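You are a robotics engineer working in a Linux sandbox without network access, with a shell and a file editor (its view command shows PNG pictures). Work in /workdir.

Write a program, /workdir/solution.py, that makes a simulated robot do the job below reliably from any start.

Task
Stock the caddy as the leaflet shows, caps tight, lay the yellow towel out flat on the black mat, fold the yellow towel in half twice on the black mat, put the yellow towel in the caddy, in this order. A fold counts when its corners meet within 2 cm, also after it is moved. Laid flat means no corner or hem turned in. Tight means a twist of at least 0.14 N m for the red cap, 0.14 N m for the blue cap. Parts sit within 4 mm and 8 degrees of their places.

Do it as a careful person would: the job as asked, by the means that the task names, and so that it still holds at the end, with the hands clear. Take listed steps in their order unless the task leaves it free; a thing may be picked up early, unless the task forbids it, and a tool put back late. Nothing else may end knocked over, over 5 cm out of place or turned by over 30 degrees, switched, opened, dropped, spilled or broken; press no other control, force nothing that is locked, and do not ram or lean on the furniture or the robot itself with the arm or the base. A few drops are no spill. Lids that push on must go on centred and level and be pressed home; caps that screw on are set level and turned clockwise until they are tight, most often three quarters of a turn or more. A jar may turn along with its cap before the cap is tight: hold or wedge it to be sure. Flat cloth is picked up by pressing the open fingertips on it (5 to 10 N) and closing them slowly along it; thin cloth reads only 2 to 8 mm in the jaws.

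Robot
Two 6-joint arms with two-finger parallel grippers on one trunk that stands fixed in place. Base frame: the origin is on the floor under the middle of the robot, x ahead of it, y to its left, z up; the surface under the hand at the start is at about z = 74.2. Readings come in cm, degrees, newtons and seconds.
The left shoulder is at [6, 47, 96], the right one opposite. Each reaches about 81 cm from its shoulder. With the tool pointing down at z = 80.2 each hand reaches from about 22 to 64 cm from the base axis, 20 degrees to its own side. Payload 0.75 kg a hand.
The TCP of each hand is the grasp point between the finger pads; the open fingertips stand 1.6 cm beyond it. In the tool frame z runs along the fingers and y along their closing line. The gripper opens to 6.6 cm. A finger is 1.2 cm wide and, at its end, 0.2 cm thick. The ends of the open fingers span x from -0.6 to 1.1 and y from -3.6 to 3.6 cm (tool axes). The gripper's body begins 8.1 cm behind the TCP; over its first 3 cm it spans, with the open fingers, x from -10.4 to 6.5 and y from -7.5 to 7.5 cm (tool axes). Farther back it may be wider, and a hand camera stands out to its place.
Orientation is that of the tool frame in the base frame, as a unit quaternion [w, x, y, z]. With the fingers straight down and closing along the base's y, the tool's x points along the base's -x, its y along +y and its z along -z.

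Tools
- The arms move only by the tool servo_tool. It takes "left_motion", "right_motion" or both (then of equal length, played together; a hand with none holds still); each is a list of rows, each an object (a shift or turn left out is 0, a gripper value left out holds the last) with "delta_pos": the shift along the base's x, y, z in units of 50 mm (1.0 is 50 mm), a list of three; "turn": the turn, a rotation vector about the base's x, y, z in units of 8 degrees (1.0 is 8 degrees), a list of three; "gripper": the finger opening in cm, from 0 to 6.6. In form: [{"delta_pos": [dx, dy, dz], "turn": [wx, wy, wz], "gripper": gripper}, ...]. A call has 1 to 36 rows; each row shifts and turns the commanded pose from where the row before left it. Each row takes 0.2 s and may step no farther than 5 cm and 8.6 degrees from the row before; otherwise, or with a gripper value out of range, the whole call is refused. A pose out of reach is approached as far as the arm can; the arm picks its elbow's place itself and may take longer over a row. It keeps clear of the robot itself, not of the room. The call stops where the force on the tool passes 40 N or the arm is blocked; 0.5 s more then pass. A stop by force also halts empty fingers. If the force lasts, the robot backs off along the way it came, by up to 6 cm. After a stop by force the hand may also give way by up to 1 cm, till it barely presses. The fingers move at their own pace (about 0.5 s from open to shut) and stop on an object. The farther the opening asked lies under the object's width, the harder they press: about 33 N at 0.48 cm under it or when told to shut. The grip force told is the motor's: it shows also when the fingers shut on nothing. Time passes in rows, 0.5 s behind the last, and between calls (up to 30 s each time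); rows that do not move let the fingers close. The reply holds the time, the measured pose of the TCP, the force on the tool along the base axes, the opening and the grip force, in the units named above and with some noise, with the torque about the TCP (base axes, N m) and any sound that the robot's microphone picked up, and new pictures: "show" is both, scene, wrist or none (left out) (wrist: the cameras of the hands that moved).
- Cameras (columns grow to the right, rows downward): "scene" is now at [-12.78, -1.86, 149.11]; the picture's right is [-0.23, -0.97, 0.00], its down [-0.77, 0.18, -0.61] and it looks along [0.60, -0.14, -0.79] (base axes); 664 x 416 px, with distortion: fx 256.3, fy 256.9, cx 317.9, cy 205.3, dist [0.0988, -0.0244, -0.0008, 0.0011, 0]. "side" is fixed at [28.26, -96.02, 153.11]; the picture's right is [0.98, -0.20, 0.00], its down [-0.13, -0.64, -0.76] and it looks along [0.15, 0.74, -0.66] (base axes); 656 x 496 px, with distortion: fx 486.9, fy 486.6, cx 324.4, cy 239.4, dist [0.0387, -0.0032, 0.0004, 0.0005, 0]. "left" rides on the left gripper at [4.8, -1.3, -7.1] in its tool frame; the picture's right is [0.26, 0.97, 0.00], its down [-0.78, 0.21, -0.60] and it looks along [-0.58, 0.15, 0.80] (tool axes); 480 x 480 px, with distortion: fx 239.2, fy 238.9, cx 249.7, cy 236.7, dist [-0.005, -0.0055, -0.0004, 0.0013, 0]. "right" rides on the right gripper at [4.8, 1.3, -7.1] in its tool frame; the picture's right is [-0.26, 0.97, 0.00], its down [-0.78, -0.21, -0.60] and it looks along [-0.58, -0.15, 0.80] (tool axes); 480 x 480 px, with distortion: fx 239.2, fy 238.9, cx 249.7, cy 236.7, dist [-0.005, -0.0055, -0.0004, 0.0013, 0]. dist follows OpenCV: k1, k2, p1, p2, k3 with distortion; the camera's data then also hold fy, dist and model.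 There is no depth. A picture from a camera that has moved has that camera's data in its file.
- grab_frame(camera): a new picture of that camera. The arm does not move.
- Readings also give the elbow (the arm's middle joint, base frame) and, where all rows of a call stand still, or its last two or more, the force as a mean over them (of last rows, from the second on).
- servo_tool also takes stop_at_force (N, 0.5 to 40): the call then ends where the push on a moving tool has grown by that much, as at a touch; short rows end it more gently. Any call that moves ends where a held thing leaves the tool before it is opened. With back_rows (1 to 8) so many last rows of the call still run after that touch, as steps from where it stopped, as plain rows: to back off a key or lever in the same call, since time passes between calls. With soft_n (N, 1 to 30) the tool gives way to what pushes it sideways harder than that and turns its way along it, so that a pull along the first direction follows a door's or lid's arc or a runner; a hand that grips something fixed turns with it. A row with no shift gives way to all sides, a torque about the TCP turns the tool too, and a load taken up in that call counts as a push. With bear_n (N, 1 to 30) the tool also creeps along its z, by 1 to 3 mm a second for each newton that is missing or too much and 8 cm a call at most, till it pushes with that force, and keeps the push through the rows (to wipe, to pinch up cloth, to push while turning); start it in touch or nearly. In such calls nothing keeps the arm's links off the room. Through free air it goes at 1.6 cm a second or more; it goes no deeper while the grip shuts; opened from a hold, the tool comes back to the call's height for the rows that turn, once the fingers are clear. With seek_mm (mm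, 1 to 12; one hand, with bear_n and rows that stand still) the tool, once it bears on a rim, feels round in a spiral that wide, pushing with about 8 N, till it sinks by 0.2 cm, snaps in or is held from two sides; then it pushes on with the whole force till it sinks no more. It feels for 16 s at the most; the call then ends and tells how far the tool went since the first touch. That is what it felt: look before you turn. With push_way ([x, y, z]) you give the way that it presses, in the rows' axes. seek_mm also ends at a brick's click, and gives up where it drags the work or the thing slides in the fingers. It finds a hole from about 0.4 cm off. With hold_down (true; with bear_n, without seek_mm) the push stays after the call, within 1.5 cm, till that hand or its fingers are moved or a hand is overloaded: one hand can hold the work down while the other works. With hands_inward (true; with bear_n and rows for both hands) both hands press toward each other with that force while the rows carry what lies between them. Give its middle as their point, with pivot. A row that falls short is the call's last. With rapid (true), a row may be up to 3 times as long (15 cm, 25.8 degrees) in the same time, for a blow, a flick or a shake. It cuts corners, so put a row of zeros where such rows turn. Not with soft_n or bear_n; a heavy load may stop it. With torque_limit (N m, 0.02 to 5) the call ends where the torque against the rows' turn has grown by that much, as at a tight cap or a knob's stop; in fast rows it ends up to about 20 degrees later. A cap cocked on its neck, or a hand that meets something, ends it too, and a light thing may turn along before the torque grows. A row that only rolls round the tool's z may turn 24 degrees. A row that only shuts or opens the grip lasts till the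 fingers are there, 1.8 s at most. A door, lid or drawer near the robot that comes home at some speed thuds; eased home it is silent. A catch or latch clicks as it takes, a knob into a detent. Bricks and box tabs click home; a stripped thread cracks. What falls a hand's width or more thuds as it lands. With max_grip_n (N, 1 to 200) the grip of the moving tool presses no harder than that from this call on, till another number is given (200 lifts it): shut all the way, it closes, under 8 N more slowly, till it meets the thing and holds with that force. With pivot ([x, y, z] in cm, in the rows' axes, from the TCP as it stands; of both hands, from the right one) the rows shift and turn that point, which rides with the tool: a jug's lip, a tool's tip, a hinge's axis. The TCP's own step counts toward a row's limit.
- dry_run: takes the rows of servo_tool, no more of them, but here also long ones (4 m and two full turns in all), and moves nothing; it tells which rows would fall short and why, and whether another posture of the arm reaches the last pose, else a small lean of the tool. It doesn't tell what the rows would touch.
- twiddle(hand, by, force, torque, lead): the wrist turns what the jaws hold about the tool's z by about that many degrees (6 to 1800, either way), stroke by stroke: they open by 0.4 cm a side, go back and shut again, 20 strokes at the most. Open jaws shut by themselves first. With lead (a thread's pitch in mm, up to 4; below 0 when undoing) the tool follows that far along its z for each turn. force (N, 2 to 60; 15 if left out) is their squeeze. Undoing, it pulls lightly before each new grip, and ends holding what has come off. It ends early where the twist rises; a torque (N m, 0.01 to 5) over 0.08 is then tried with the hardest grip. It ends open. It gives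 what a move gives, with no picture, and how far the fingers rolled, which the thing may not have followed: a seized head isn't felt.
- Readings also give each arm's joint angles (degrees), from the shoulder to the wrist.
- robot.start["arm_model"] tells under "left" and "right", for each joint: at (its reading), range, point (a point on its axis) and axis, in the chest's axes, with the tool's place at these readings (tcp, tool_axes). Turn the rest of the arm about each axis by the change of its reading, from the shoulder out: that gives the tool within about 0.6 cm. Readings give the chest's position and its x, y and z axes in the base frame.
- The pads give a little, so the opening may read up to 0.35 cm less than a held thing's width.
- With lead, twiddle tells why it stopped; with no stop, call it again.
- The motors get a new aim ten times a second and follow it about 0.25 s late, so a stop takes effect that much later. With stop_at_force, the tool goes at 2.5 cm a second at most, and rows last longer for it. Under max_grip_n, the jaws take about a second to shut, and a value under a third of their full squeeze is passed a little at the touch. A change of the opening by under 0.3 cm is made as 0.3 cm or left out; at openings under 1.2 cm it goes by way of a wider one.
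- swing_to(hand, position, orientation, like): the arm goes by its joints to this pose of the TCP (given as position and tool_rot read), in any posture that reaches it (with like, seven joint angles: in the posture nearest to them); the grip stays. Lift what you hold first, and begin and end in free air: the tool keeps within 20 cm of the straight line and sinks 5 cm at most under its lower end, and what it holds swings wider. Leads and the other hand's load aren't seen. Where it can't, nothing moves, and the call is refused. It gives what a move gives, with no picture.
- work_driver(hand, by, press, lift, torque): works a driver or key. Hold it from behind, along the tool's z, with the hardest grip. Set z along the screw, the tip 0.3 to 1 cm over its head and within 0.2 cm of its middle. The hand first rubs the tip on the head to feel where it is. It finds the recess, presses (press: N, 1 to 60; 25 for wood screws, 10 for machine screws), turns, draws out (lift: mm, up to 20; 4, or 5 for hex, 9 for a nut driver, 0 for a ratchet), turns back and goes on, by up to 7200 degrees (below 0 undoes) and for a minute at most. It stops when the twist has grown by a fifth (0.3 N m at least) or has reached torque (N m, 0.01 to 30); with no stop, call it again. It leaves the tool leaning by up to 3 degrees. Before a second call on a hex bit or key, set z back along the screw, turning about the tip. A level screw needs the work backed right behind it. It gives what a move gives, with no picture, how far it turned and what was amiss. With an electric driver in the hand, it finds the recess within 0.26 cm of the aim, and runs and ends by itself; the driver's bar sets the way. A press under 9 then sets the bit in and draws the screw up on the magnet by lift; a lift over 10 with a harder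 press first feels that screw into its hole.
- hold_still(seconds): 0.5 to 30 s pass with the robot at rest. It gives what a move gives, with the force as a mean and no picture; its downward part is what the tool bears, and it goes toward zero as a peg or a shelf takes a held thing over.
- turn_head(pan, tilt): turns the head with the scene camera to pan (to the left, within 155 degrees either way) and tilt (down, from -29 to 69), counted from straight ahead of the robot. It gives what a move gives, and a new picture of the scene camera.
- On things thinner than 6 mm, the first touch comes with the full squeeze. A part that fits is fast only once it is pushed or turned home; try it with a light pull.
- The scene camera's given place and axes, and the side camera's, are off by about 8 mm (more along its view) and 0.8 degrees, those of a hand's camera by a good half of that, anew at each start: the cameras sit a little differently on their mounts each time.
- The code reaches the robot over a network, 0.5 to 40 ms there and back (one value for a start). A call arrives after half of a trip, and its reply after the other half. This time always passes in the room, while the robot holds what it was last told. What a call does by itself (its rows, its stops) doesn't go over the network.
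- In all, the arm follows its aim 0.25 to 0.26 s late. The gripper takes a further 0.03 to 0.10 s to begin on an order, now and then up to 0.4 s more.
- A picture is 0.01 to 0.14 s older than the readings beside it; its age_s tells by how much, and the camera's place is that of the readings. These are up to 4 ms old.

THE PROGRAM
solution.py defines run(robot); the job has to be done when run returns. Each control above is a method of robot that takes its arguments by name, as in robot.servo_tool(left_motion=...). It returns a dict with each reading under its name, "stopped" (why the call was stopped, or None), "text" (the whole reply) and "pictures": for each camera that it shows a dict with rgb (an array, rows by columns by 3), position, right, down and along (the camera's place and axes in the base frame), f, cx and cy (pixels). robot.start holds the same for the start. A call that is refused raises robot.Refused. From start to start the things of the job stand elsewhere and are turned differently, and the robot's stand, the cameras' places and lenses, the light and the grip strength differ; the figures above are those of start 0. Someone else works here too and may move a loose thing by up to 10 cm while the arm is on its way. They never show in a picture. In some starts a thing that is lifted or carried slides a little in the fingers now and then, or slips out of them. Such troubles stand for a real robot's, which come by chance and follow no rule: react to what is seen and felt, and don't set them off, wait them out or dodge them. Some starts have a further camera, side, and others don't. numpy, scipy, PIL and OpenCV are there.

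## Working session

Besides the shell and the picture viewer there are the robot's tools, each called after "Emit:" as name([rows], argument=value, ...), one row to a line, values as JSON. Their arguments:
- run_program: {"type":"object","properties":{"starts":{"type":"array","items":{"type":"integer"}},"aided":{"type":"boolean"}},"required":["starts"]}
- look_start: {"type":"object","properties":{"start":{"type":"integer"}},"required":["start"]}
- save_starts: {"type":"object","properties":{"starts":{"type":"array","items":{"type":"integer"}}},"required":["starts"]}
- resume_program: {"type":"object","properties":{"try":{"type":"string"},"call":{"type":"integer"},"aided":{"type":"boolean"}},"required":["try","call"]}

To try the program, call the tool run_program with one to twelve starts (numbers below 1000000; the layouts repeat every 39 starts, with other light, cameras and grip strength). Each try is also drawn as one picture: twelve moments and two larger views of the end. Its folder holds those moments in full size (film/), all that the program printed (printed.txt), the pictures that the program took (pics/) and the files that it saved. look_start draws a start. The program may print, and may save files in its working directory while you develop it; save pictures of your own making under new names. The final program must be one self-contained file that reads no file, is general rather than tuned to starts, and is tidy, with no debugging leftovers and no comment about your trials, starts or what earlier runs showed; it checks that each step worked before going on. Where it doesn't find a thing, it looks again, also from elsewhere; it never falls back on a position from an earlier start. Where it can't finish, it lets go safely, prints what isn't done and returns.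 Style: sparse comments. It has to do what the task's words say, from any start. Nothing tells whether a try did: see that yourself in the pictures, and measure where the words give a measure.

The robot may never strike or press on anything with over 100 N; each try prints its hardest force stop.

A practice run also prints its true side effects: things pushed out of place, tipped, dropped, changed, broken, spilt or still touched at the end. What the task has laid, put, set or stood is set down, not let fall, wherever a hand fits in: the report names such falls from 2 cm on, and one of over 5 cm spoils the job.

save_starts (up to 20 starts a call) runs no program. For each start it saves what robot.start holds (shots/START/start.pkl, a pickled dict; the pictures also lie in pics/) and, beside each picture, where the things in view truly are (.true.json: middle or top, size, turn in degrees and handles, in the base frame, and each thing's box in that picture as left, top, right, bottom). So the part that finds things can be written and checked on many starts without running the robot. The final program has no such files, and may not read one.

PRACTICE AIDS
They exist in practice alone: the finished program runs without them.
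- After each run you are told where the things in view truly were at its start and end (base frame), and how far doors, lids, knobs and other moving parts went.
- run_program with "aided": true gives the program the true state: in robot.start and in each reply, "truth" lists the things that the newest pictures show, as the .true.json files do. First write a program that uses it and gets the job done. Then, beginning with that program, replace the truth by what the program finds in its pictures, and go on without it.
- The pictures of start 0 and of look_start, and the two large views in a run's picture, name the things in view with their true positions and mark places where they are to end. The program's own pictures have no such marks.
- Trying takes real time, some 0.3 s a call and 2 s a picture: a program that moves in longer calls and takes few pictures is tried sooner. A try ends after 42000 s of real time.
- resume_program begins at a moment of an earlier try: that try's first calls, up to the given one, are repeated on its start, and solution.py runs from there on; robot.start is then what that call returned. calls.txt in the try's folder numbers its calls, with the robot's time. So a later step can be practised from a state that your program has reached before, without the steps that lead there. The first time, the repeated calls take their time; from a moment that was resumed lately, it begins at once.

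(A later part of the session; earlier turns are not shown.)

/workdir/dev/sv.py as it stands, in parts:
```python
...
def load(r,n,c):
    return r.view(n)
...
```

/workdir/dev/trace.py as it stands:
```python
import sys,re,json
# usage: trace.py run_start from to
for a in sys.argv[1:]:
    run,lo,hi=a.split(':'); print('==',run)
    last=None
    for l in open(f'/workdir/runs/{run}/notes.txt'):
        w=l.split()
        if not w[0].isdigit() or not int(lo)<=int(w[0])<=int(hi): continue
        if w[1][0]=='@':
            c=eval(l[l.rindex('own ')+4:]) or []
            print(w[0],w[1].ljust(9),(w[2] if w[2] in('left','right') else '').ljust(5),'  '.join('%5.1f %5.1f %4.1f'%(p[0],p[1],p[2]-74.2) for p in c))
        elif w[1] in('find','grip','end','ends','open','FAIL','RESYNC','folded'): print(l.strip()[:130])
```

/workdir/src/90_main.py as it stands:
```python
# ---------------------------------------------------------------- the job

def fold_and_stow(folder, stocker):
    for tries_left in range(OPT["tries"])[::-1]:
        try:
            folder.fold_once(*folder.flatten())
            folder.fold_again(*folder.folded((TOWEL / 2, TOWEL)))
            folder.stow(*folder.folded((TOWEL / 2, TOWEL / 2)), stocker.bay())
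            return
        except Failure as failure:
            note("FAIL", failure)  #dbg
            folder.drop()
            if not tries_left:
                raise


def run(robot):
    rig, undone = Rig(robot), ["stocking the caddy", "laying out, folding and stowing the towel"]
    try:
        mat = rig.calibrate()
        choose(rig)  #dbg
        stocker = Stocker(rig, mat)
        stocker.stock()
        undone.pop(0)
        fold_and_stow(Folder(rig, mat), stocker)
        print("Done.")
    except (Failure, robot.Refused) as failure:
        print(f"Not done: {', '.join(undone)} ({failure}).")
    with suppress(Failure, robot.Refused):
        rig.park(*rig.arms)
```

View /workdir/v/a.png

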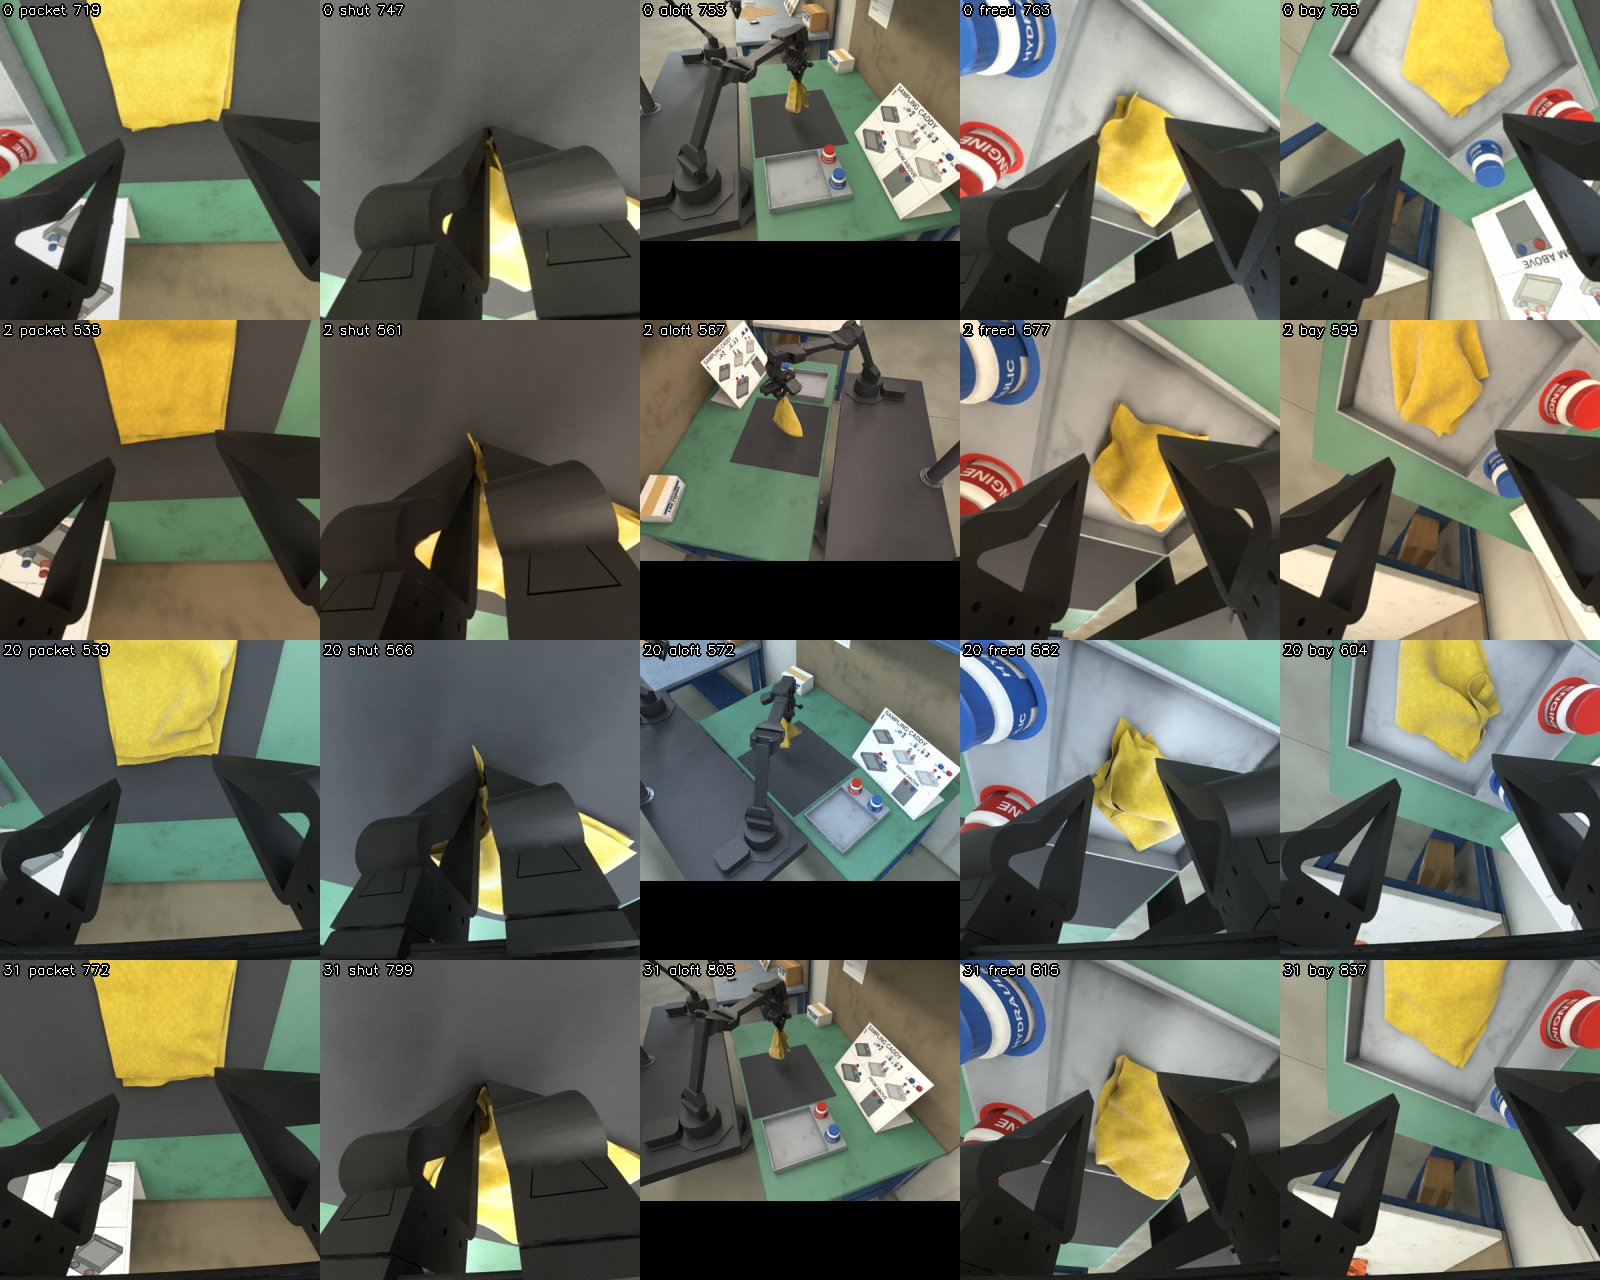

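```bash
cd /workdir && cat dev/t53.py; python3 dev/t53.py 042 0 1 2 5 10 29 20 31; for s in 1 29; do n=$(grep "@lifted" runs/042_start$s/notes.txt | head -1 | cut -d' ' -f1); python3 dev/trace.py 042_start$s:$((n-30)):$((n+25)); done
```

```text
exec(open('/workdir/dev/lib.py').read())
fs=[];lab=[]
for s in map(int,sys.argv[2:]):
    r=Replay(f'{sys.argv[1]}_start{s}')
    L=open(r.dir+'/notes.txt').read().split('\n')
    k=[i for i,l in enumerate(L) if '@lifted' in l][-1]
    j=max(i for i in range(k) if ' find ' in L[i])
    print(s); print('\n'.join('  '+l[:170] for l in L[j:k+1] if '@' not in l or '@shut' in l))
    for i in range(j,k+1):
        if ' find ' in L[i] or '@' in L[i]:
            n=int(L[i].split()[0]); fs.append(r.files[n,'right']); lab.append(f'{s}: {n}')
ims=[]
for f,l in zip(fs,lab):
    im=cv2.resize(cv2.imread(f)[40:330,110:400],(300,300),interpolation=cv2.INTER_CUBIC); cv2.putText(im,l,(4,14),0,.5,(255,255,255),1); ims.append(im)
ims+=[0*ims[0]]*(-len(ims)%6)
cv2.imwrite('v/a.png',np.vstack([np.hstack(ims[i:i+6]) for i in range(0,len(ims),6)]))
0
  657 find square [32.35 -20.24 74.40] [-0.90 0.26 0.00] 1.04 87.18 [3.08 2.85 0.00]
  662 pressed [-0.18 -0.09 -0.17] [33.52 -17.47 74.37]
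  663 sweep 0.37 anchor slid [0.07 0.40 0.04] 
  664 @shut right open 0.48 top 76.5 own [[35.1,-18.4,76.2],[35.1,-19.3,74.9],[64.5,-17.7,74.4],[63.8,-17.8,74.6]]
  665 grip [3.26 2.94 0.00] 0.34 3.60
  666 led [35.22 -17.72 78.00] 0.34
1
  490 find square [28.70 -17.90 74.40] [-0.55 -0.65 0.00] -0.55 85.69 [3.34 2.55 0.00]
  495 pressed [-0.04 0.05 -0.06] [29.99 -15.38 74.26]
  496 sweep 0.70 anchor slid [-0.34 0.68 0.06] 
  497 @shut right open 0.49 top 77.3 own [[59.7,-19.5,74.9],[61.3,-18.9,74.3],[30.4,-17.3,74.3],[30.6,-16.2,77.3]]
  498 grip [3.38 2.49 0.00] 0.18 20.70
  499 led [31.02 -15.31 78.19] 0.18
2
  473 find square [32.43 -19.51 74.40] [-0.07 -0.26 0.00] -0.18 91.49 [3.01 2.93 0.00]
  478 pressed [-0.01 -0.15 -0.19] [33.37 -16.64 74.39]
  479 sweep 0.25 anchor slid [-0.18 0.53 -0.01] 
  480 @shut right open 0.48 top 76.2 own [[34.1,-17.5,75.9],[64.3,-16.7,74.9],[63.5,-17.9,75.6],[34.8,-17.7,76.1]]
  481 grip [3.03 3.09 0.00] 0.25 32.80
  482 led [34.66 -16.65 77.87] 0.25
5
  506 find square [30.78 -21.34 74.40] [-0.47 -0.34 0.00] -0.72 90.18 [3.18 2.74 0.00]
  511 pressed [0.04 0.11 -0.25] [31.82 -18.80 74.45]
  512 sweep 0.65 anchor slid [-0.42 0.28 -0.02] 
  513 @shut right open 0.49 top 76.1 own [[33.1,-19.1,75.0],[62.4,-18.7,75.2],[63.3,-19.5,74.3],[33.5,-20.1,75.7]]
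  514 grip [3.14 2.63 0.00] 0.24 33.00
  515 led [32.67 -19.20 78.11] 0.24
10
  495 find square [30.18 -19.93 74.40] [-0.82 0.32 0.00] -0.33 90.74 [3.23 2.69 0.00]
  500 pressed [-0.05 -0.09 -0.30] [31.37 -17.21 74.50]
  501 sweep 0.74 anchor slid [-0.06 0.57 0.08] 
  502 @shut right open 0.49 top 77.2 own [[61.1,-19.7,75.0],[32.5,-16.6,77.2],[31.3,-18.5,75.6],[62.2,-18.7,74.8]]
  503 grip [3.28 2.79 0.00] 0.30 10.90
  504 led [32.84 -17.52 78.12] 0.30
29
  505 find square [32.95 -17.85 74.40] [-0.30 -0.10 0.00] -0.13 93.54 [3.30 2.60 0.00]
  510 pressed [-0.09 0.08 -0.22] [34.24 -15.33 74.42]
  511 sweep 0.73 anchor slid [0.01 0.60 -0.01] 
  512 @shut right open 0.5 top 76.5 own [[34.3,-16.4,76.5],[63.6,-15.9,74.6],[64.6,-17.1,74.3],[35.2,-15.5,75.4]]
  513 grip [3.39 2.52 0.00] 0.73 15.00
  514 led [35.56 -15.37 78.02] 0.73
20
  476 find square [29.55 -20.75 74.40] [-0.20 -0.50 0.00] -0.41 91.86 [3.30 2.60 0.00]
  481 pressed [-0.01 0.00 -0.02] [30.76 -18.15 74.22]
  482 sweep 0.30 anchor slid [-0.29 0.44 0.03] 
  483 @shut right open 0.5 top 75.9 own [[61.5,-21.2,74.7],[61.5,-21.4,74.3],[31.7,-20.8,74.3],[31.0,-20.5,74.8]]
  484 grip [3.31 2.60 0.00] 0.30 21.70
  485 led [31.95 -18.23 77.93] 0.30
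31
  710 find square [30.87 -21.72 74.40] [-0.13 0.03 0.00] -0.48 98.31 [3.24 2.68 0.00]
  715 pressed [-0.03 -0.02 -0.25] [32.05 -19.06 74.45]
  716 sweep 0.31 anchor slid [-0.20 0.69 0.03] 
  717 @shut right open 0.5 top 76.1 own [[63.8,-21.9,74.3],[62.5,-19.8,74.5],[33.9,-20.7,75.1],[34.0,-21.0,74.3]]
  718 grip [3.28 2.70 0.00] 0.28 33.10
  719 led [33.64 -19.18 78.14] 0.28
== 042_start1
470 @survey          60.5 -18.2  0.8   61.3 -18.9  0.1   29.0 -18.0  0.1   28.6 -17.8  1.5
490 find square [28.70 -17.90 74.40] [-0.55 -0.65 0.00] -0.55 85.69 [3.34 2.55 0.00]
497 @shut     right  59.7 -19.5  0.7   61.3 -18.9  0.1   30.4 -17.3  0.1   30.6 -16.2  3.1
498 grip [3.38 2.49 0.00] 0.18 20.70
500 @lifted   right  59.7 -19.5  0.7   61.3 -18.9  0.1   30.0 -18.1  0.1   30.9 -16.3  7.0
503 @leant    right  59.7 -19.5  0.7   61.3 -18.9  0.1   29.9 -18.2  0.1   31.0 -17.8  4.9
505 find tip [29.45 -3.85 74.40] [0.20 -1.60 0.00] -0.65 95.70 [2.38 -1.04 0.00]
512 @shut     left   59.6 -18.8  0.7   61.2 -18.1  0.1   28.9 -18.1  0.1   30.9 -17.9  4.9
513 grip [2.14 -1.19 0.00] 0.26 5.20
516 @over            48.4 -18.2  0.6   51.4 -16.6  0.1   19.1 -13.9  0.0   22.3 -17.7 11.9
521 @over            48.4 -18.2  0.6   51.4 -16.6  0.1   30.8 -10.0  2.4   41.9 -18.0  7.4
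522 find square [51.59 -17.68 74.40] [2.65 0.61 0.00] -3.36 70.35 [-1.95 2.01 0.00]
522 end [51.59 -17.68 74.40] [3.38 2.49 0.00] [-3.40 2.80 0.00] 10.00
== 042_start29
485 @survey          32.7 -17.8  0.3   63.8 -15.5  0.4   64.6 -17.1  0.1   32.4 -17.4  0.1
505 find square [32.95 -17.85 74.40] [-0.30 -0.10 0.00] -0.13 93.54 [3.30 2.60 0.00]
512 @shut     right  34.3 -16.4  2.3   63.6 -15.9  0.4   64.6 -17.1  0.1   35.2 -15.5  1.2
513 grip [3.39 2.52 0.00] 0.73 15.00
515 @lifted   right  34.1 -17.3  5.7   63.6 -15.9  0.4   64.6 -17.1  0.1   35.1 -16.0  4.8
518 @leant    right  34.1 -17.8  3.3   63.6 -15.9  0.4   64.6 -17.1  0.1   35.2 -16.3  3.0
520 find tip [32.60 -3.95 74.40] [-0.90 -1.70 0.00] 14.06 98.41 [2.40 -1.00 0.00]
527 @shut     left   34.0 -17.9  3.4   63.6 -15.7  0.3   64.7 -16.9  0.1   35.1 -16.4  3.1
528 grip [2.47 -1.14 0.00] 0.15 33.20
531 @over            22.4 -17.9 11.0   50.5 -17.4  0.1   53.3 -16.2  0.1   23.7 -13.4 -1.0
536 @over            41.8 -17.6  6.3   50.5 -17.4  0.1   53.3 -16.2  0.1   33.7 -13.9  2.3
537 find square [54.00 -17.70 74.40] [4.10 -0.70 0.00] -1.96 66.98 [-1.98 1.98 0.00]
537 end [54.00 -17.70 74.40] [3.39 2.52 0.00] [-3.49 2.72 0.00] 10.00
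540 @down     left   48.6 -17.2  4.1   50.5 -17.4  0.1   53.3 -16.2  0.1   40.3 -13.5  1.0
```

View /workdir/v/a.png

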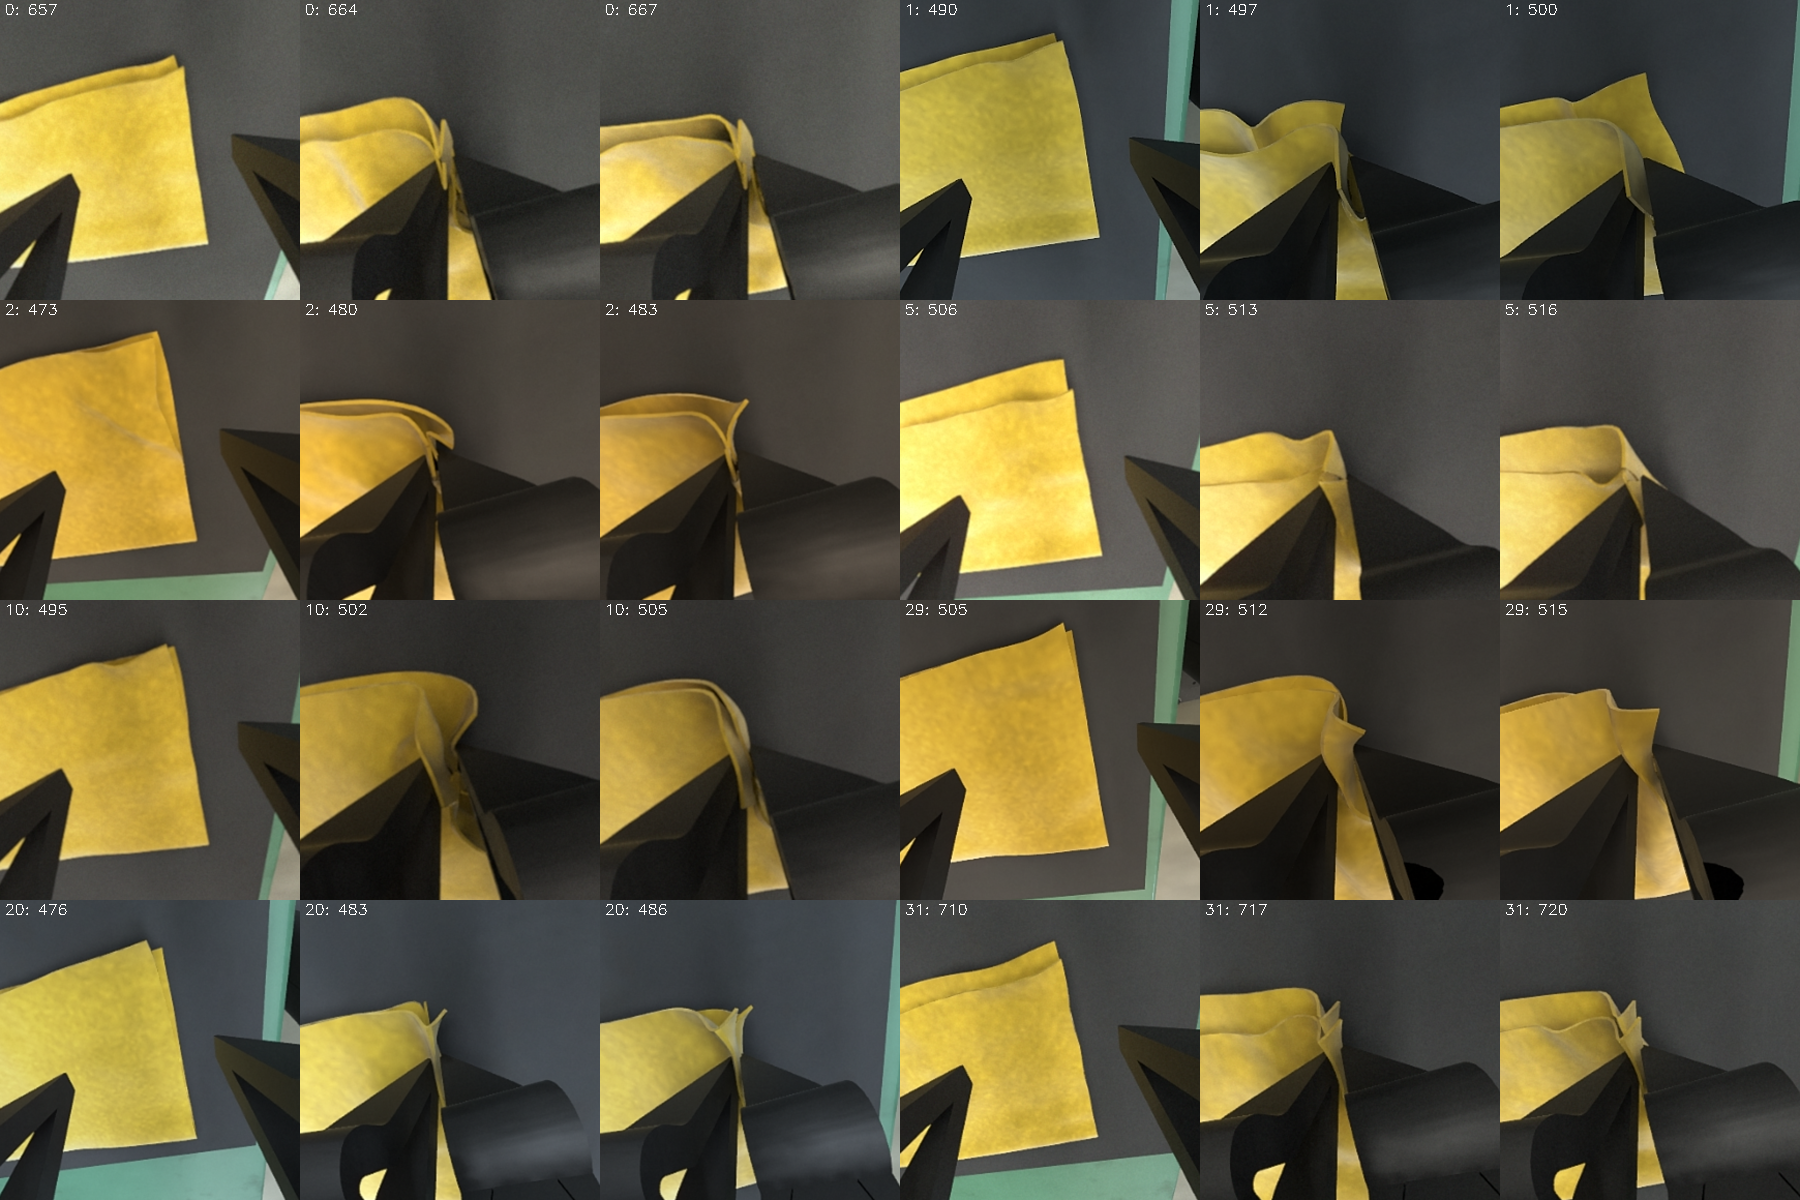

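```bash
cd /workdir && for s in 8 23 25 28 29 30; do n=$(grep "@leant" runs/038_start$s/notes.txt | head -1 | cut -d' ' -f1); python3 dev/trace.py 038_start$s:$((n-8)):$((n+50)) | grep -v "^[0-9]* \(find\|open\)" | cut -c1-100; done
```

```text
== 038_start8
769 @shut     right  60.2 -22.5  0.1   60.1 -21.0  1.7   30.6 -20.4  3.5   30.2 -21.2  1.8
770 grip [1.81 1.94 0.00] 0.30 32.70
772 @lifted   right  59.2 -22.8  0.1   59.1 -21.4  1.7   30.2 -20.9  7.0   29.7 -21.8  5.3
775 @leant    right  59.0 -22.9  0.1   58.2 -21.9  1.7   30.7 -23.2  5.6   31.0 -23.1  3.5
784 @shut     left   58.9 -22.9  0.1   58.1 -21.9  1.6   30.7 -23.2  5.6   30.9 -23.2  3.6
785 grip [2.59 -1.32 0.00] 0.25 6.90
788 @over            46.3 -25.8  0.1   45.1 -25.1  1.6   21.4 -23.1 13.0   21.5 -23.1 11.0
793 @over            46.3 -25.8  0.1   45.0 -25.1  1.6   40.6 -22.5  7.9   40.8 -22.5  5.9
794 end [48.69 -24.50 74.40] [1.81 1.94 0.00] [-1.94 1.81 0.00] 10.00
798 @down     left   46.3 -25.8  0.1   45.2 -25.3  1.6   44.7 -25.6  5.9   44.9 -25.6  3.9
801 @freed    left   46.3 -25.8  0.1   45.2 -25.3  1.5   44.8 -25.6  5.9   45.0 -25.6  3.9
805 @turned   right  46.3 -25.8  0.1   45.2 -25.3  1.6   44.8 -23.3  7.1   45.6 -23.9  5.4
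809 @down     right  46.3 -25.8  0.1   45.3 -25.5  1.2   45.2 -24.2  5.2   46.1 -24.7  3.6
811 @opened   right  46.2 -25.8  0.1   45.3 -25.2  1.7   45.9 -22.5  5.6   46.0 -23.2  2.8
815 @crimped  right  46.3 -25.8  0.1   46.9 -23.4  1.2   44.6 -22.4  4.8   45.4 -22.5  2.3
817 @down     right  46.2 -25.8  0.1   46.9 -23.4  1.2   44.7 -22.4  4.9   45.4 -22.5  2.3
820 @freed    right  46.2 -25.8  0.1   45.5 -24.4  2.3   44.0 -22.9  4.8   43.6 -21.9  1.7
822 @survey          46.2 -25.8  0.1   45.5 -24.4  2.3   44.0 -22.9  4.8   43.6 -21.9  1.7
822 folded 235.25 -1.91 [15.55 11.77 14.88 12.59] 2.67 [36.00 -24.00] [47.75 -24.75] [49.75 -10.00] 
== 038_start23
767 @shut     right  30.5 -17.8  0.5   30.3 -18.5  1.9   61.3 -19.5  1.3   61.8 -18.9  1.2
768 grip [1.70 1.79 0.00] 0.32 9.30
770 @lifted   right  30.2 -18.6  4.0   30.1 -19.2  5.4   60.5 -19.7  1.3   61.0 -19.1  1.3
773 @leant    right  30.9 -18.7  3.0   31.2 -19.8  3.8   59.3 -20.1  1.3   59.8 -19.5  1.3
782 @shut     left   30.8 -18.6  3.0   31.2 -19.7  3.9   59.2 -20.1  1.3   59.7 -19.5  1.3
783 grip [2.58 -1.13 0.00] 0.19 23.00
786 @over            23.0 -18.9 10.2   23.3 -20.0 11.1   47.9 -22.7  1.3   48.5 -22.2  1.3
791 @over            42.5 -18.4  5.0   42.8 -19.4  5.9   48.0 -22.7  1.3   48.5 -22.2  1.3
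792 end [49.31 -22.32 74.40] [1.70 1.79 0.00] [-1.79 1.70 0.00] 10.00
796 @down     left   47.4 -21.7  3.2   47.7 -22.8  4.1   48.0 -22.8  1.3   48.5 -22.2  1.2
799 @freed    left   47.4 -21.7  3.2   47.7 -22.7  4.1   48.0 -22.7  1.3   48.5 -22.2  1.2
803 @turned   right  47.4 -20.8  3.9   47.9 -20.9  5.2   48.0 -22.7  1.3   48.5 -22.2  1.2
807 @down     right  48.1 -21.2  2.3   48.5 -21.3  3.6   48.0 -22.7  1.3   48.5 -22.2  1.2
809 @opened   right  49.8 -19.7  2.0   49.5 -19.8  3.8   48.1 -22.7  1.4   48.6 -22.2  1.2
813 @crimped  right  48.3 -21.2  1.7   47.8 -20.8  2.9   47.5 -20.9  2.2   48.6 -22.2  1.1
815 @down     right  48.3 -21.2  1.7   47.8 -20.8  3.0   47.5 -20.9  2.2   48.6 -22.1  1.1
818 @freed    right  47.4 -22.0  2.1   47.2 -21.6  3.0   46.7 -21.9  2.2   48.6 -22.4  1.0
820 @survey          47.4 -22.0  2.1   47.2 -21.6  3.0   46.7 -21.9  2.2   48.6 -22.4  1.0
820 folded 230.31 -1.97 [16.16 14.00 13.50 11.96] 1.57 [36.75 -21.50] [50.75 -21.25] [50.75 -7.75] [
== 038_start25
650 @shut     right  63.8 -16.6  0.1   32.5 -19.4  1.0   32.4 -19.1  1.4   63.5 -17.0  0.1
651 grip [1.44 1.94 0.00] 0.29 11.40
653 @lifted   right  63.0 -17.0  0.1   32.0 -20.2  4.4   32.0 -19.9  4.9   62.7 -17.4  0.1
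656 @leant    right  62.5 -17.2  0.1   33.2 -20.2  3.2   33.0 -20.4  3.7   62.1 -17.7  0.1
665 @shut     left   62.4 -17.3  0.1   33.0 -20.1  3.2   32.8 -20.4  3.7   62.0 -17.8  0.1
666 grip [2.60 -1.25 0.00] 0.15 33.10
669 @over            50.1 -22.1  0.1   23.5 -21.4 10.5   23.3 -21.6 11.1   49.6 -22.5  0.1
674 @over            50.0 -22.1  0.1   43.0 -19.1  5.4   42.7 -19.3  5.9   49.6 -22.6  0.1
675 end [51.04 -22.38 74.40] [1.44 1.94 0.00] [-1.89 1.51 0.00] 10.00
679 @down     left   50.0 -22.1  0.1   48.8 -21.8  3.3   48.6 -22.0  3.8   49.9 -22.6  0.1
682 @freed    left   50.0 -22.1  0.1   48.9 -21.8  3.3   48.7 -22.0  3.8   49.9 -22.6  0.1
686 @turned   right  50.0 -22.1  0.1   48.8 -20.6  4.3   48.5 -20.7  4.9   49.9 -22.6  0.1
690 @down     right  50.0 -22.1  0.1   49.6 -20.9  2.7   49.3 -21.0  3.2   49.9 -22.6  0.1
692 @opened   right  50.0 -22.1  0.1   51.3 -18.7  2.5   50.7 -19.2  3.7   50.0 -22.6  0.1
696 @crimped  right  50.1 -22.0  0.2   49.3 -20.1  1.1   47.8 -18.5  4.6   50.0 -21.7  2.1
698 @down     right  50.2 -22.0  0.4   49.3 -20.1  1.3   47.9 -18.5  4.8   50.1 -21.6  2.4
701 @freed    right  50.2 -22.3  0.2   48.3 -21.1  2.2   47.6 -19.0  5.4   49.4 -22.7  1.1
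703 @survey          50.2 -22.3  0.2   48.3 -21.1  2.2   47.6 -19.0  5.4   49.4 -22.7  1.1
703 folded 233.56 0.00 [15.52 11.25 14.56 15.07] 1.22 [38.75 -22.75] [50.00 -23.00] [53.00 -8.75] [3
703 FAIL the fold is not even
== 038_start28
451 @shut     right  62.0 -20.2  1.5   31.8 -19.5  2.3   32.1 -19.5  2.3   62.2 -18.9  0.9
452 grip [1.75 1.66 0.00] 0.31 12.20
454 @lifted   right  60.7 -20.7  1.6   31.0 -20.2  5.2   31.3 -20.2  5.2   61.0 -19.5  0.9
457 @leant    right  60.6 -20.8  1.6   31.7 -21.5  4.4   31.8 -20.9  4.6   60.9 -19.5  0.9
466 @shut     left   60.6 -20.7  1.6   31.9 -21.4  4.6   32.0 -20.7  4.8   60.9 -19.5  0.9
467 grip [2.54 -1.15 0.00] 0.18 33.00
470 @over            48.8 -24.2  1.6   22.8 -21.5 11.5   23.0 -20.8 11.7   49.2 -23.0  0.8
475 @over            48.8 -24.2  1.6   42.2 -21.2  6.5   42.4 -20.6  6.6   49.2 -23.0  0.8
476 end [50.78 -22.76 74.40] [1.75 1.66 0.00] [-1.74 1.67 0.00] 10.26
480 @down     left   49.0 -24.3  1.6   47.7 -23.7  4.4   47.9 -23.1  4.6   49.4 -23.0  0.9
483 @freed    left   49.0 -24.2  1.6   47.7 -23.7  4.4   47.9 -23.1  4.6   49.4 -23.0  0.9
487 @turned   right  49.0 -24.2  1.6   47.4 -21.9  5.4   47.1 -21.3  5.2   49.4 -23.0  0.9
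491 @down     right  49.2 -24.2  1.6   48.7 -22.8  4.3   48.4 -22.2  4.0   49.5 -23.0  0.9
493 @opened   right  49.8 -23.6  1.8   48.9 -20.4  4.5   50.9 -21.5  3.5   49.5 -23.2  0.9
497 @crimped  right  50.5 -22.9  1.3   47.0 -20.6  3.5   48.3 -22.1  2.7   49.7 -24.0  0.1
499 @down     right  50.3 -23.4  1.4   47.0 -20.7  3.7   48.4 -22.0  2.7   49.7 -24.0  0.1
502 @freed    right  49.5 -24.2  1.6   46.6 -21.8  2.7   47.4 -23.0  2.0   49.8 -23.8  0.6
504 @survey          49.5 -24.2  1.6   46.6 -21.8  2.7   47.4 -23.0  2.0   49.8 -23.8  0.6
504 folded 251.75 -1.55 [15.57 15.76 14.26 13.77] 1.92 [37.25 -22.00] [53.00 -21.50] [52.50 -7.25] [
== 038_start29
474 @shut     right  30.4 -18.0  1.3   61.4 -19.0  0.1   61.8 -19.1  0.8   31.3 -17.2  1.4
475 grip [1.71 1.72 0.00] 0.29 15.60
477 @lifted   right  30.0 -18.7  4.9   60.9 -19.1  0.1   61.4 -19.2  0.7   30.9 -17.9  4.8
480 @leant    right  31.6 -19.5  3.1   59.4 -19.6  0.1   59.8 -19.7  0.7   31.6 -18.4  3.8
489 @shut     left   31.5 -19.5  3.2   59.1 -19.1  0.1   59.5 -19.1  0.7   31.5 -18.4  3.8
490 grip [2.33 -0.97 0.00] 0.20 33.50
493 @over            23.1 -19.6 10.3   47.9 -21.3  0.1   48.4 -21.3  0.7   23.1 -18.5 10.9
498 @over            42.6 -19.4  5.3   48.0 -21.3  0.1   48.7 -21.2  0.8   42.6 -18.2  6.2
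499 end [49.45 -21.24 74.40] [1.71 1.72 0.00] [-1.69 1.73 0.00] 10.00
503 @down     left   46.7 -21.5  3.4   48.0 -21.3  0.1   48.7 -21.2  0.8   46.7 -20.3  4.3
506 @freed    left   46.7 -21.5  3.4   48.0 -21.3  0.1   48.7 -21.2  0.8   46.8 -20.3  4.3
510 @turned   right  47.4 -20.0  4.8   48.0 -21.3  0.1   48.7 -21.2  0.8   46.3 -18.9  4.9
514 @down     right  48.1 -20.5  3.2   48.0 -21.3  0.1   48.7 -21.2  0.8   46.9 -19.3  3.2
516 @opened   right  49.8 -19.2  3.0   48.0 -21.3  0.1   48.9 -21.1  0.8   48.9 -17.7  4.0
520 @crimped  right  48.1 -20.2  1.6   48.0 -21.3  0.1   48.5 -21.1  1.4   46.9 -19.1  3.1
522 @down     right  48.1 -20.2  1.7   48.0 -21.3  0.1   48.5 -21.1  1.4   46.9 -19.1  3.1
525 @freed    right  47.6 -21.2  1.3   48.0 -21.3  0.1   47.7 -22.0  1.0   46.8 -20.4  2.8
527 @survey          47.6 -21.2  1.3   48.0 -21.3  0.1   47.7 -22.0  1.0   46.8 -20.4  2.8
527 folded 217.50 0.00 [15.50 14.00 14.30 12.81] 1.56 [37.50 -21.25] [51.50 -21.25] [50.25 -7.00] [3
== 038_start30
508 @shut     right  29.5 -18.1  0.4   60.8 -19.8  0.1   60.2 -20.0  0.7   29.9 -17.6  1.0
509 grip [1.78 1.63 0.00] 0.31 33.00
511 @lifted   right  28.8 -18.8  4.1   59.9 -20.0  0.1   59.4 -20.2  0.6   29.3 -18.3  4.7
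514 @leant    right  30.1 -18.7  2.5   59.3 -20.1  0.1   58.8 -20.3  0.7   30.1 -18.6  3.3
523 @shut     left   30.0 -18.8  2.3   59.3 -20.1  0.1   58.8 -20.3  0.7   29.9 -18.6  3.1
524 grip [2.43 -1.32 0.00] 0.00 24.40
532 RESYNC left stopped in row 7 (left hand): the force on the tool passed its limit at 40 N (the re
533 @shut     left   29.9 -18.9  2.2   59.1 -20.0  0.1   58.7 -20.1  0.5   29.9 -18.7  3.0
534 grip [3.05 -1.09 0.00] 0.24 7.20
537 @over            23.0 -18.5 10.1   48.9 -21.8  0.1   48.4 -21.8  0.6   23.0 -18.4 10.9
542 @over            42.5 -19.0  5.0   48.9 -21.8  0.1   48.4 -21.8  0.6   42.5 -18.8  5.8
543 end [49.28 -21.53 74.40] [1.78 1.63 0.00] [-1.67 1.74 0.00] 10.00
547 @down     left   47.2 -21.1  3.0   48.9 -21.8  0.1   48.4 -21.8  0.6   47.2 -21.0  3.8
550 @freed    left   47.3 -21.1  3.0   48.9 -21.8  0.1   48.4 -21.8  0.6   47.2 -21.0  3.8
554 @turned   right  47.8 -20.1  4.2   48.9 -21.8  0.1   48.4 -21.8  0.6   47.4 -19.8  4.7
558 @down     right  48.7 -20.5  2.4   48.9 -21.8  0.1   48.4 -21.8  0.5   48.4 -20.2  2.9
560 @opened   right  50.3 -19.6  2.8   48.9 -21.8  0.1   48.5 -21.8  0.6   50.1 -17.9  4.2
564 @crimped  right  49.2 -20.5  1.4   48.9 -21.8  0.1   48.5 -20.0  2.1   47.9 -18.7  3.8
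```

```bash
cd /workdir && grep -n "tuck" -A3 runs/038_start8/solution.py | grep -v "^--" | cut -c1-200 | head -70
```

```text
1487:        holds = {right: Tuck(corners[0], ahead + 45, "square", 2.4, WIDE_OPEN) if OPT["tuck"] else Hold(corners[0], ahead + 45, "square", ahead, 3.3, 2.6 * across, ahead + 90, 2),
1488-                 left: Hold(corners[3], ahead - 45, "tip", ahead, 2.4, -1.0 * across, ahead - 90, 2, 33)}
1489-        self.pinch({right: holds[right]})
1490-        self.lead({right: [(at_height(self.held[right][0], CLOTH + 4), None)]})
1511:        inset = (grip @ heading(ahead + 45)) * heading(mark.way) if OPT["tuck"] else 0.65 * grip @ across * across - 2.9 * along
1512-        note("end", mark.point, grip, inset, apart)  #dbg
1513-        self.lead(over(mark.point + inset + 3.5 * UP), 1.5)
1514-        self.release(left, rise=1.6, lift=5.0)
1518:        if OPT["tuck"]:
1519-            self.lead({right: [(mark.point + inset + heading(mark.way) + 4 * UP, mark.way)]}, 1.5)
1520-            snap(self.rig, right, "turned")  #dbg
1521-            mark.find(rig.look(right), 2.0)
1613:OPT = {"rounds": 8, "tries": 1, "late": 800, "iron1": 0, "tuck": 1}
1614-def choose(rig):
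1615-    rng = np.random.default_rng(int(abs(rig.left.offsets[5]) * 1e6))
1616:    OPT.update(iron1=int(rng.integers(2)), tuck=int(rng.integers(4) > 0))
1617-    note("OPT", OPT)
1618-def clock(): return max(e['reply'].get('clock', 0) for e in LOG[-12:])
1619-def towel():
```

```bash
cd /workdir && cat dev/res.sh dev/mke.py 2>/dev/null | head -50; cat dev/e18.py; cat dev/mock.py | head -90; for r in 027 028 029 030 031 032 033 034 035 039 040; do d=$(ls -d runs/${r}_*); python3 - <<E
import pickle,os
try:
    L=pickle.load(open('$d/log.pkl','rb')); print('$d',len(L),'sim',round(L[0]['reply']['clock']),round(max(e['reply'].get('clock',0) for e in L)),'real min',round((L[-1]['real']-L[0]['real'])/60,1), 'ended', __import__('time').strftime('%d %H:%M',__import__('time').gmtime(os.path.getmtime('$d/log.pkl'))))
except Exception as e: print('$d',e)
E
done
```

```text
#!/bin/bash
# dev/res.sh CALRUN exp.py : dev build for resume_program; exp.py defines go(rig, mat, folder)
cd /workdir
python3 - "$1" <<'PY' > /tmp/res_head.py
import sys,pickle,os
exec(open('/workdir/dev/lib.py').read())
import io,contextlib
with contextlib.redirect_stdout(io.StringIO()): r=Replay(sys.argv[1])
d=pickle.load(open(r.dir+'/cal.pkl','rb'))
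print('CAL_RUN=%r'%sys.argv[1])
print('CAL=%r'%pickle.dumps(d,0))
print('''
def run(robot):
    d=pickle.loads(CAL); rig=Rig(robot); mat=Pose(*d['mat']); rig.scene_error,rig.scene_cast=d['scene']
    for a in rig.arms: a.offsets,m,a.cast=d[a.name]; a.mount=Pose(*m)
    pickle.dump(d,open('cal.pkl','wb'))
    go(rig,mat,Folder(rig,mat))
''')
PY
cat /tmp/res_head.py $2 > /tmp/res_main.py
dev/build.sh /tmp/res_main.py
def go(rig, mat, f):
    def find(self,view,within=3):
        px=view.project(self.point)[0]; ring=view.project(self.point+circle(2.5,0,12)); ok=[(0<=u<480 and 0<=v<480 and view.clear[int(v),int(u)]>0) for u,v in ring]
        note('line',self.point,px,sum(ok))
    Hold.find=find; OPT['worst']=0
    y=np.clip(-13,mat.p[1]-4,mat.p[1]+5); n=f.near
    sq=lambda x0,x1,y0,y1:[vec(x0,y0,CLOTH),vec(x1,y0,CLOTH),vec(x1,y1,CLOTH),vec(x0,y1,CLOTH)]
    m=rig.robot._r
    def put(c):
        m.x=np.column_stack([c[0][0]+m.uv[:,0]/32*(c[1][0]-c[0][0]),c[0][1]+m.uv[:,1]/32*(c[2][1]-c[0][1]),np.full(len(m.uv),74.35)]); m.v=0*m.x; return c
    f.fold_once(put(sq(n+3,n+35,y-16,y+16)),0); rig.park(*rig.arms)
    x=max(n+18,44); y=min(mat.p[1]+4.3,-17)
    f.fold_again(put(sq(x-16,x+16,y,y+16)),0); rig.park(*rig.arms)
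    x=max(n+5,33)
    f.stow(put(sq(x,x+16,y,y+16)),0)
def go(rig, mat, folder):
    rig.park(*rig.arms)
    st = Stocker(rig, mat)
    st.parts[0].place, st.parts[0].done = st.wells["red"], True
    st.survey()
    part = st.parts[1]
    st.seat_bottle(part, st.fetch(part))
    print("\n".join(NOTES)[-1800:])
import sys
exec(open('/workdir/dev/lib.py').read())
from scipy.spatial.transform import Rotation as Ro
S0=shot(0)
def _hand():
    P=[[x,y,z] for x in np.linspace(-10.4,7,18) for y in np.linspace(-7.5,7.5,16) for z in(-8.1,-9.5,-11.1,-13) if x in(-10.4,7) or abs(y)==7.5 or z==-8.1]
    P+=[[5*np.cos(a),5*np.sin(a),z] for a in np.linspace(0,6.2,20) for z in np.arange(-24,-12,2.)]
    P+=[[x,y,z] for z in np.arange(-8,1.7,1.) for x in(-1,1) for y in(-3.5,0,3.5)]
    return np.array(P)
HANDP=_hand()
from scipy.spatial import cKDTree
def gap(a,b):
    return 99 if norm(a.p-b.p)>35 else cKDTree(a.at(HANDP)).query(b.at(HANDP))[0].min()
class Mock:
    Refused=RuntimeError
    def __init__(self,mat,seed,S=32.,N=15):
        self.rng=rng=np.random.default_rng(seed); self.mat=mat; self.N=N; self.clock=0.; self.film=[]; self.gap=(99,)
        g=np.mgrid[0:N,0:N].reshape(2,-1).T*S/(N-1); self.uv=g; idx=np.arange(N*N).reshape(N,N)
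        E=[(idx[:-1],idx[1:],1),(idx[:,:-1],idx[:,1:],1),(idx[:-1,:-1],idx[1:,1:],.7),(idx[1:,:-1],idx[:-1,1:],.7),(idx[:-2],idx[2:],.08),(idx[:,:-2],idx[:,2:],.08)]
        self.a=np.concatenate([e[0].ravel() for e in E]); self.b=np.concatenate([e[1].ravel() for e in E]); self.k=np.concatenate([np.full(e[0].size,e[2]) for e in E])
        self.l=np.linalg.norm(g[self.a]-g[self.b],axis=1)
        self.quads=np.stack([idx[:-1,:-1],idx[1:,:-1],idx[1:,1:],idx[:-1,1:]],-1).reshape(-1,4); self.cs=[idx[0,0],idx[-1,0],idx[-1,-1],idx[0,-1]]
        u,v=(g[:,0]+g[:,1]-S)/2**.5,(g[:,0]-g[:,1])/2**.5
        self.x=np.column_stack([56+v*.3+np.sin(u/3+rng.random()*6),25+u*.6,77+2*np.sin(v*.9)+rng.random(N*N)*.3]); self.v=0*self.x
        self.arms={'left':Arm('left',1),'right':Arm('right',-1)}; self.pose={n:a.parked for n,a in self.arms.items()}; self.w={n:6.6 for n in self.arms}; self.att={n:None for n in self.arms}
        self.mount={n:rawpose_rel(n) for n in self.arms}
        for _ in range(40): self.step()
        self.start=self.reply()
    def step(self,dt=.025):
        x0=self.x.copy(); self.v[:,2]-=981*dt*.6; self.v*=.9; x=self.x+self.v*dt; n=len(x); push=np.zeros(n)
        for it in range(14):
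            d=x[self.b]-x[self.a]; L=np.linalg.norm(d,axis=1)+1e-9; c=d*((L-self.l)/L*self.k*.27)[:,None]
            for j in range(3): x[:,j]+=np.bincount(self.a,c[:,j],n)-np.bincount(self.b,c[:,j],n)
            for nme,at in self.att.items():
                if at is not None:
                    tip=self.pose[nme].at(TIP); r=x-tip; L=np.linalg.norm(r,axis=1)+1e-9; x=tip+r*np.minimum(1,at[1]/L)[:,None]
            pen=np.maximum(74.35-x[:,2],0); x[:,2]+=pen; t=x[:,:2]-x0[:,:2]; L=np.linalg.norm(t,axis=1)+1e-9; push+=pen*.8; use=np.minimum(L,push); push-=use; x[:,:2]-=t*(use/L)[:,None]
        self.v=(x-x0)/dt; self.x=x; self.clock+=dt
    def reply(self,pics={}):
        r={'stopped':None,'text':'','clock':self.clock,'pictures':pics,'truth':[{'name':'yellow towel','own_corners':self.x[self.cs].round(1).tolist(),'top_z':round(self.x[:,2].max(),1)}]}
        for n,p in self.pose.items():
            q=Ro.from_matrix(p.R).as_quat(); r[n+'_position']=p.p.tolist(); r[n+'_tool_rot']=[q[3],*q[:3]]; r[n+'_grip_width']=self.w[n] if self.att[n] is None else .25; r[n+'_finger_force']=0; r[n+'_ft_force']=r[n+'_torque']=[0,0,0]
        if all(a is not None for a in self.att.values()) and self.pose['left'].p[2]>100:
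            D=np.linalg.norm(self.uv[self.att['left'][0]].mean(0)-self.uv[self.att['right'][0]].mean(0)); d=self.pose['left'].at(TIP)-self.pose['right'].at(TIP); e=max(norm(d)-D,0)*.35*unit(d)
            r['left_position']=(self.pose['left'].p-e).tolist(); r['right_position']=(self.pose['right'].p+e).tolist()
        return r
    def servo_tool(self,left_motion=None,right_motion=None,**o):
        M={n:m for n,m in(('left',left_motion),('right',right_motion)) if m}
        assert len({len(m) for m in M.values()})==1 and len(next(iter(M.values())))<=36
        for k in range(len(next(iter(M.values())))):
            for s in range(8):
                for n,m in M.items():
                    d,t=np.array(m[k].get('delta_pos',[0,0,0]))*5,np.array(m[k].get('turn',[0,0,0]))*8; assert norm(d)<=5*(3 if o.get('rapid') else 1) and norm(t)<=8.6*(3 if o.get('rapid') else 1)
                    self.pose[n]=self.pose[n].nudged(np.r_[d,t]/8)
                if any(a is not None for a in self.att.values()) or abs(self.v).max()>3: self.step()
                else: self.clock+=.025
            for n,m in M.items():
                q=self.arms[n].joints(self.pose[n])
                if not(-97<q[1]<72 and 20<q[2]<170 and abs(q[4])<124 and abs(q[5])<172) or norm(self.arms[n].forward(q).p-self.pose[n].p)>.1: print('!! limit',n,q,self.pose[n].p)
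                w=m[k].get('gripper')
                if w is not None:
                    if w==0 and self.w[n]>0:
                        d=np.linalg.norm((self.x-self.pose[n].at(TIP))[:,:2],axis=1); near=np.where(d<max(1.6,d.min()+.01))[0]
                        if d.min()<2.2 and self.pose[n].at(TIP)[2]<76.5: self.att[n]=(near,np.maximum((np.linalg.norm(self.uv[:,None]-self.uv[near],axis=2)+d[near]*.5).min(1),.01))
                    if w>0: self.att[n]=None
                    self.w[n]=w
            g=gap(self.pose['left'],self.pose['right'])
            if g<self.gap[0]: self.gap=(g,self.pose['left'].p,self.pose['right'].p)
        for _ in range(20): self.step()
        return self.reply()
    def grab_frame(self,camera):
        p=dict(S0['pictures'][camera]); pose=SCENE if camera=='scene' else self.pose[camera].carry(self.mount[camera])
        v=View({**p,'rgb':p['rgb'][:2,:2]},pose,np.zeros(3)); im=np.zeros_like(p['rgb']); im[:]=(72,100,84)
        def poly(pts,col):
            if (pose.local(pts)[:,2]>1).all(): cv2.fillConvexPoly(im,(np.clip(v.project(pts),-3000,3000)*16).astype(np.int32),col,cv2.LINE_AA,4)
        for i in range(6):
            for j in range(6): poly(self.mat.at((np.array([[0,0,0],[1,0,0],[1,1,0],[0,1,0]])+vec(i-3,j-3,0))/6*vec(42,44,0)),(60,60,60))
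        for q in self.quads: poly(self.x[q],(200,170,70))
        if camera=='scene': self.film.append(im[80:400,120:520,::-1].copy())
        p.update(rgb=im,position=pose.p,right=pose.R[:,0],down=pose.R[:,1],along=pose.R[:,2]); return self.reply({camera:p})
def rawpose_rel(n):
    w,x,y,z=S0[n+'_tool_rot']; return Pose(vec(*S0[n+'_position']),Ro.from_quat([x,y,z,w]).as_matrix()).relative(rawpose(S0['pictures'][n]))
SCENE=rawpose(S0['pictures']['scene'])
def setup(mx,my,seed=0):
    mat=upright(vec(mx,my,MAT_TOP)); m=Mock(mat,seed); LOG.clear(); rig=Rig(_Tap(m)); rig.scene_cast=np.zeros(3)
    for a in rig.arms: a.mount,a.cast=m.mount[a.name],np.zeros(3)
    return m,rig,Folder(rig,mat)
if __name__=='__main__':
    mx,my=float(sys.argv[1]),float(sys.argv[2]); m,rig,f=setup(mx,my,int(sys.argv[3]))
    ECHO=False
runs/027_start10 88 sim 531 628 real min 13.8 ended 29 11:09
runs/028_start10 31 sim 582 615 real min 5.4 ended 29 11:24
runs/029_start10 26 sim 582 612 real min 4.0 ended 29 11:30
runs/030_start10 35 sim 582 618 real min 5.6 ended 29 11:39
runs/031_start10 29 sim 582 612 real min 4.5 ended 29 11:45
runs/032_start10 28 sim 582 614 real min 4.5 ended 29 11:52
runs/033_start10 29 sim 582 616 real min 5.1 ended 29 12:01
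runs/034_start10 33 sim 582 622 real min 7.4 ended 29 12:25
runs/035_start10 37 sim 492 528 real min 3.6 ended 29 12:36
runs/039_start26 16 sim 103 131 real min 1.1 ended 29 18:15
runs/040_start26 55 sim 103 184 real min 3.5 ended 29 18:21
```

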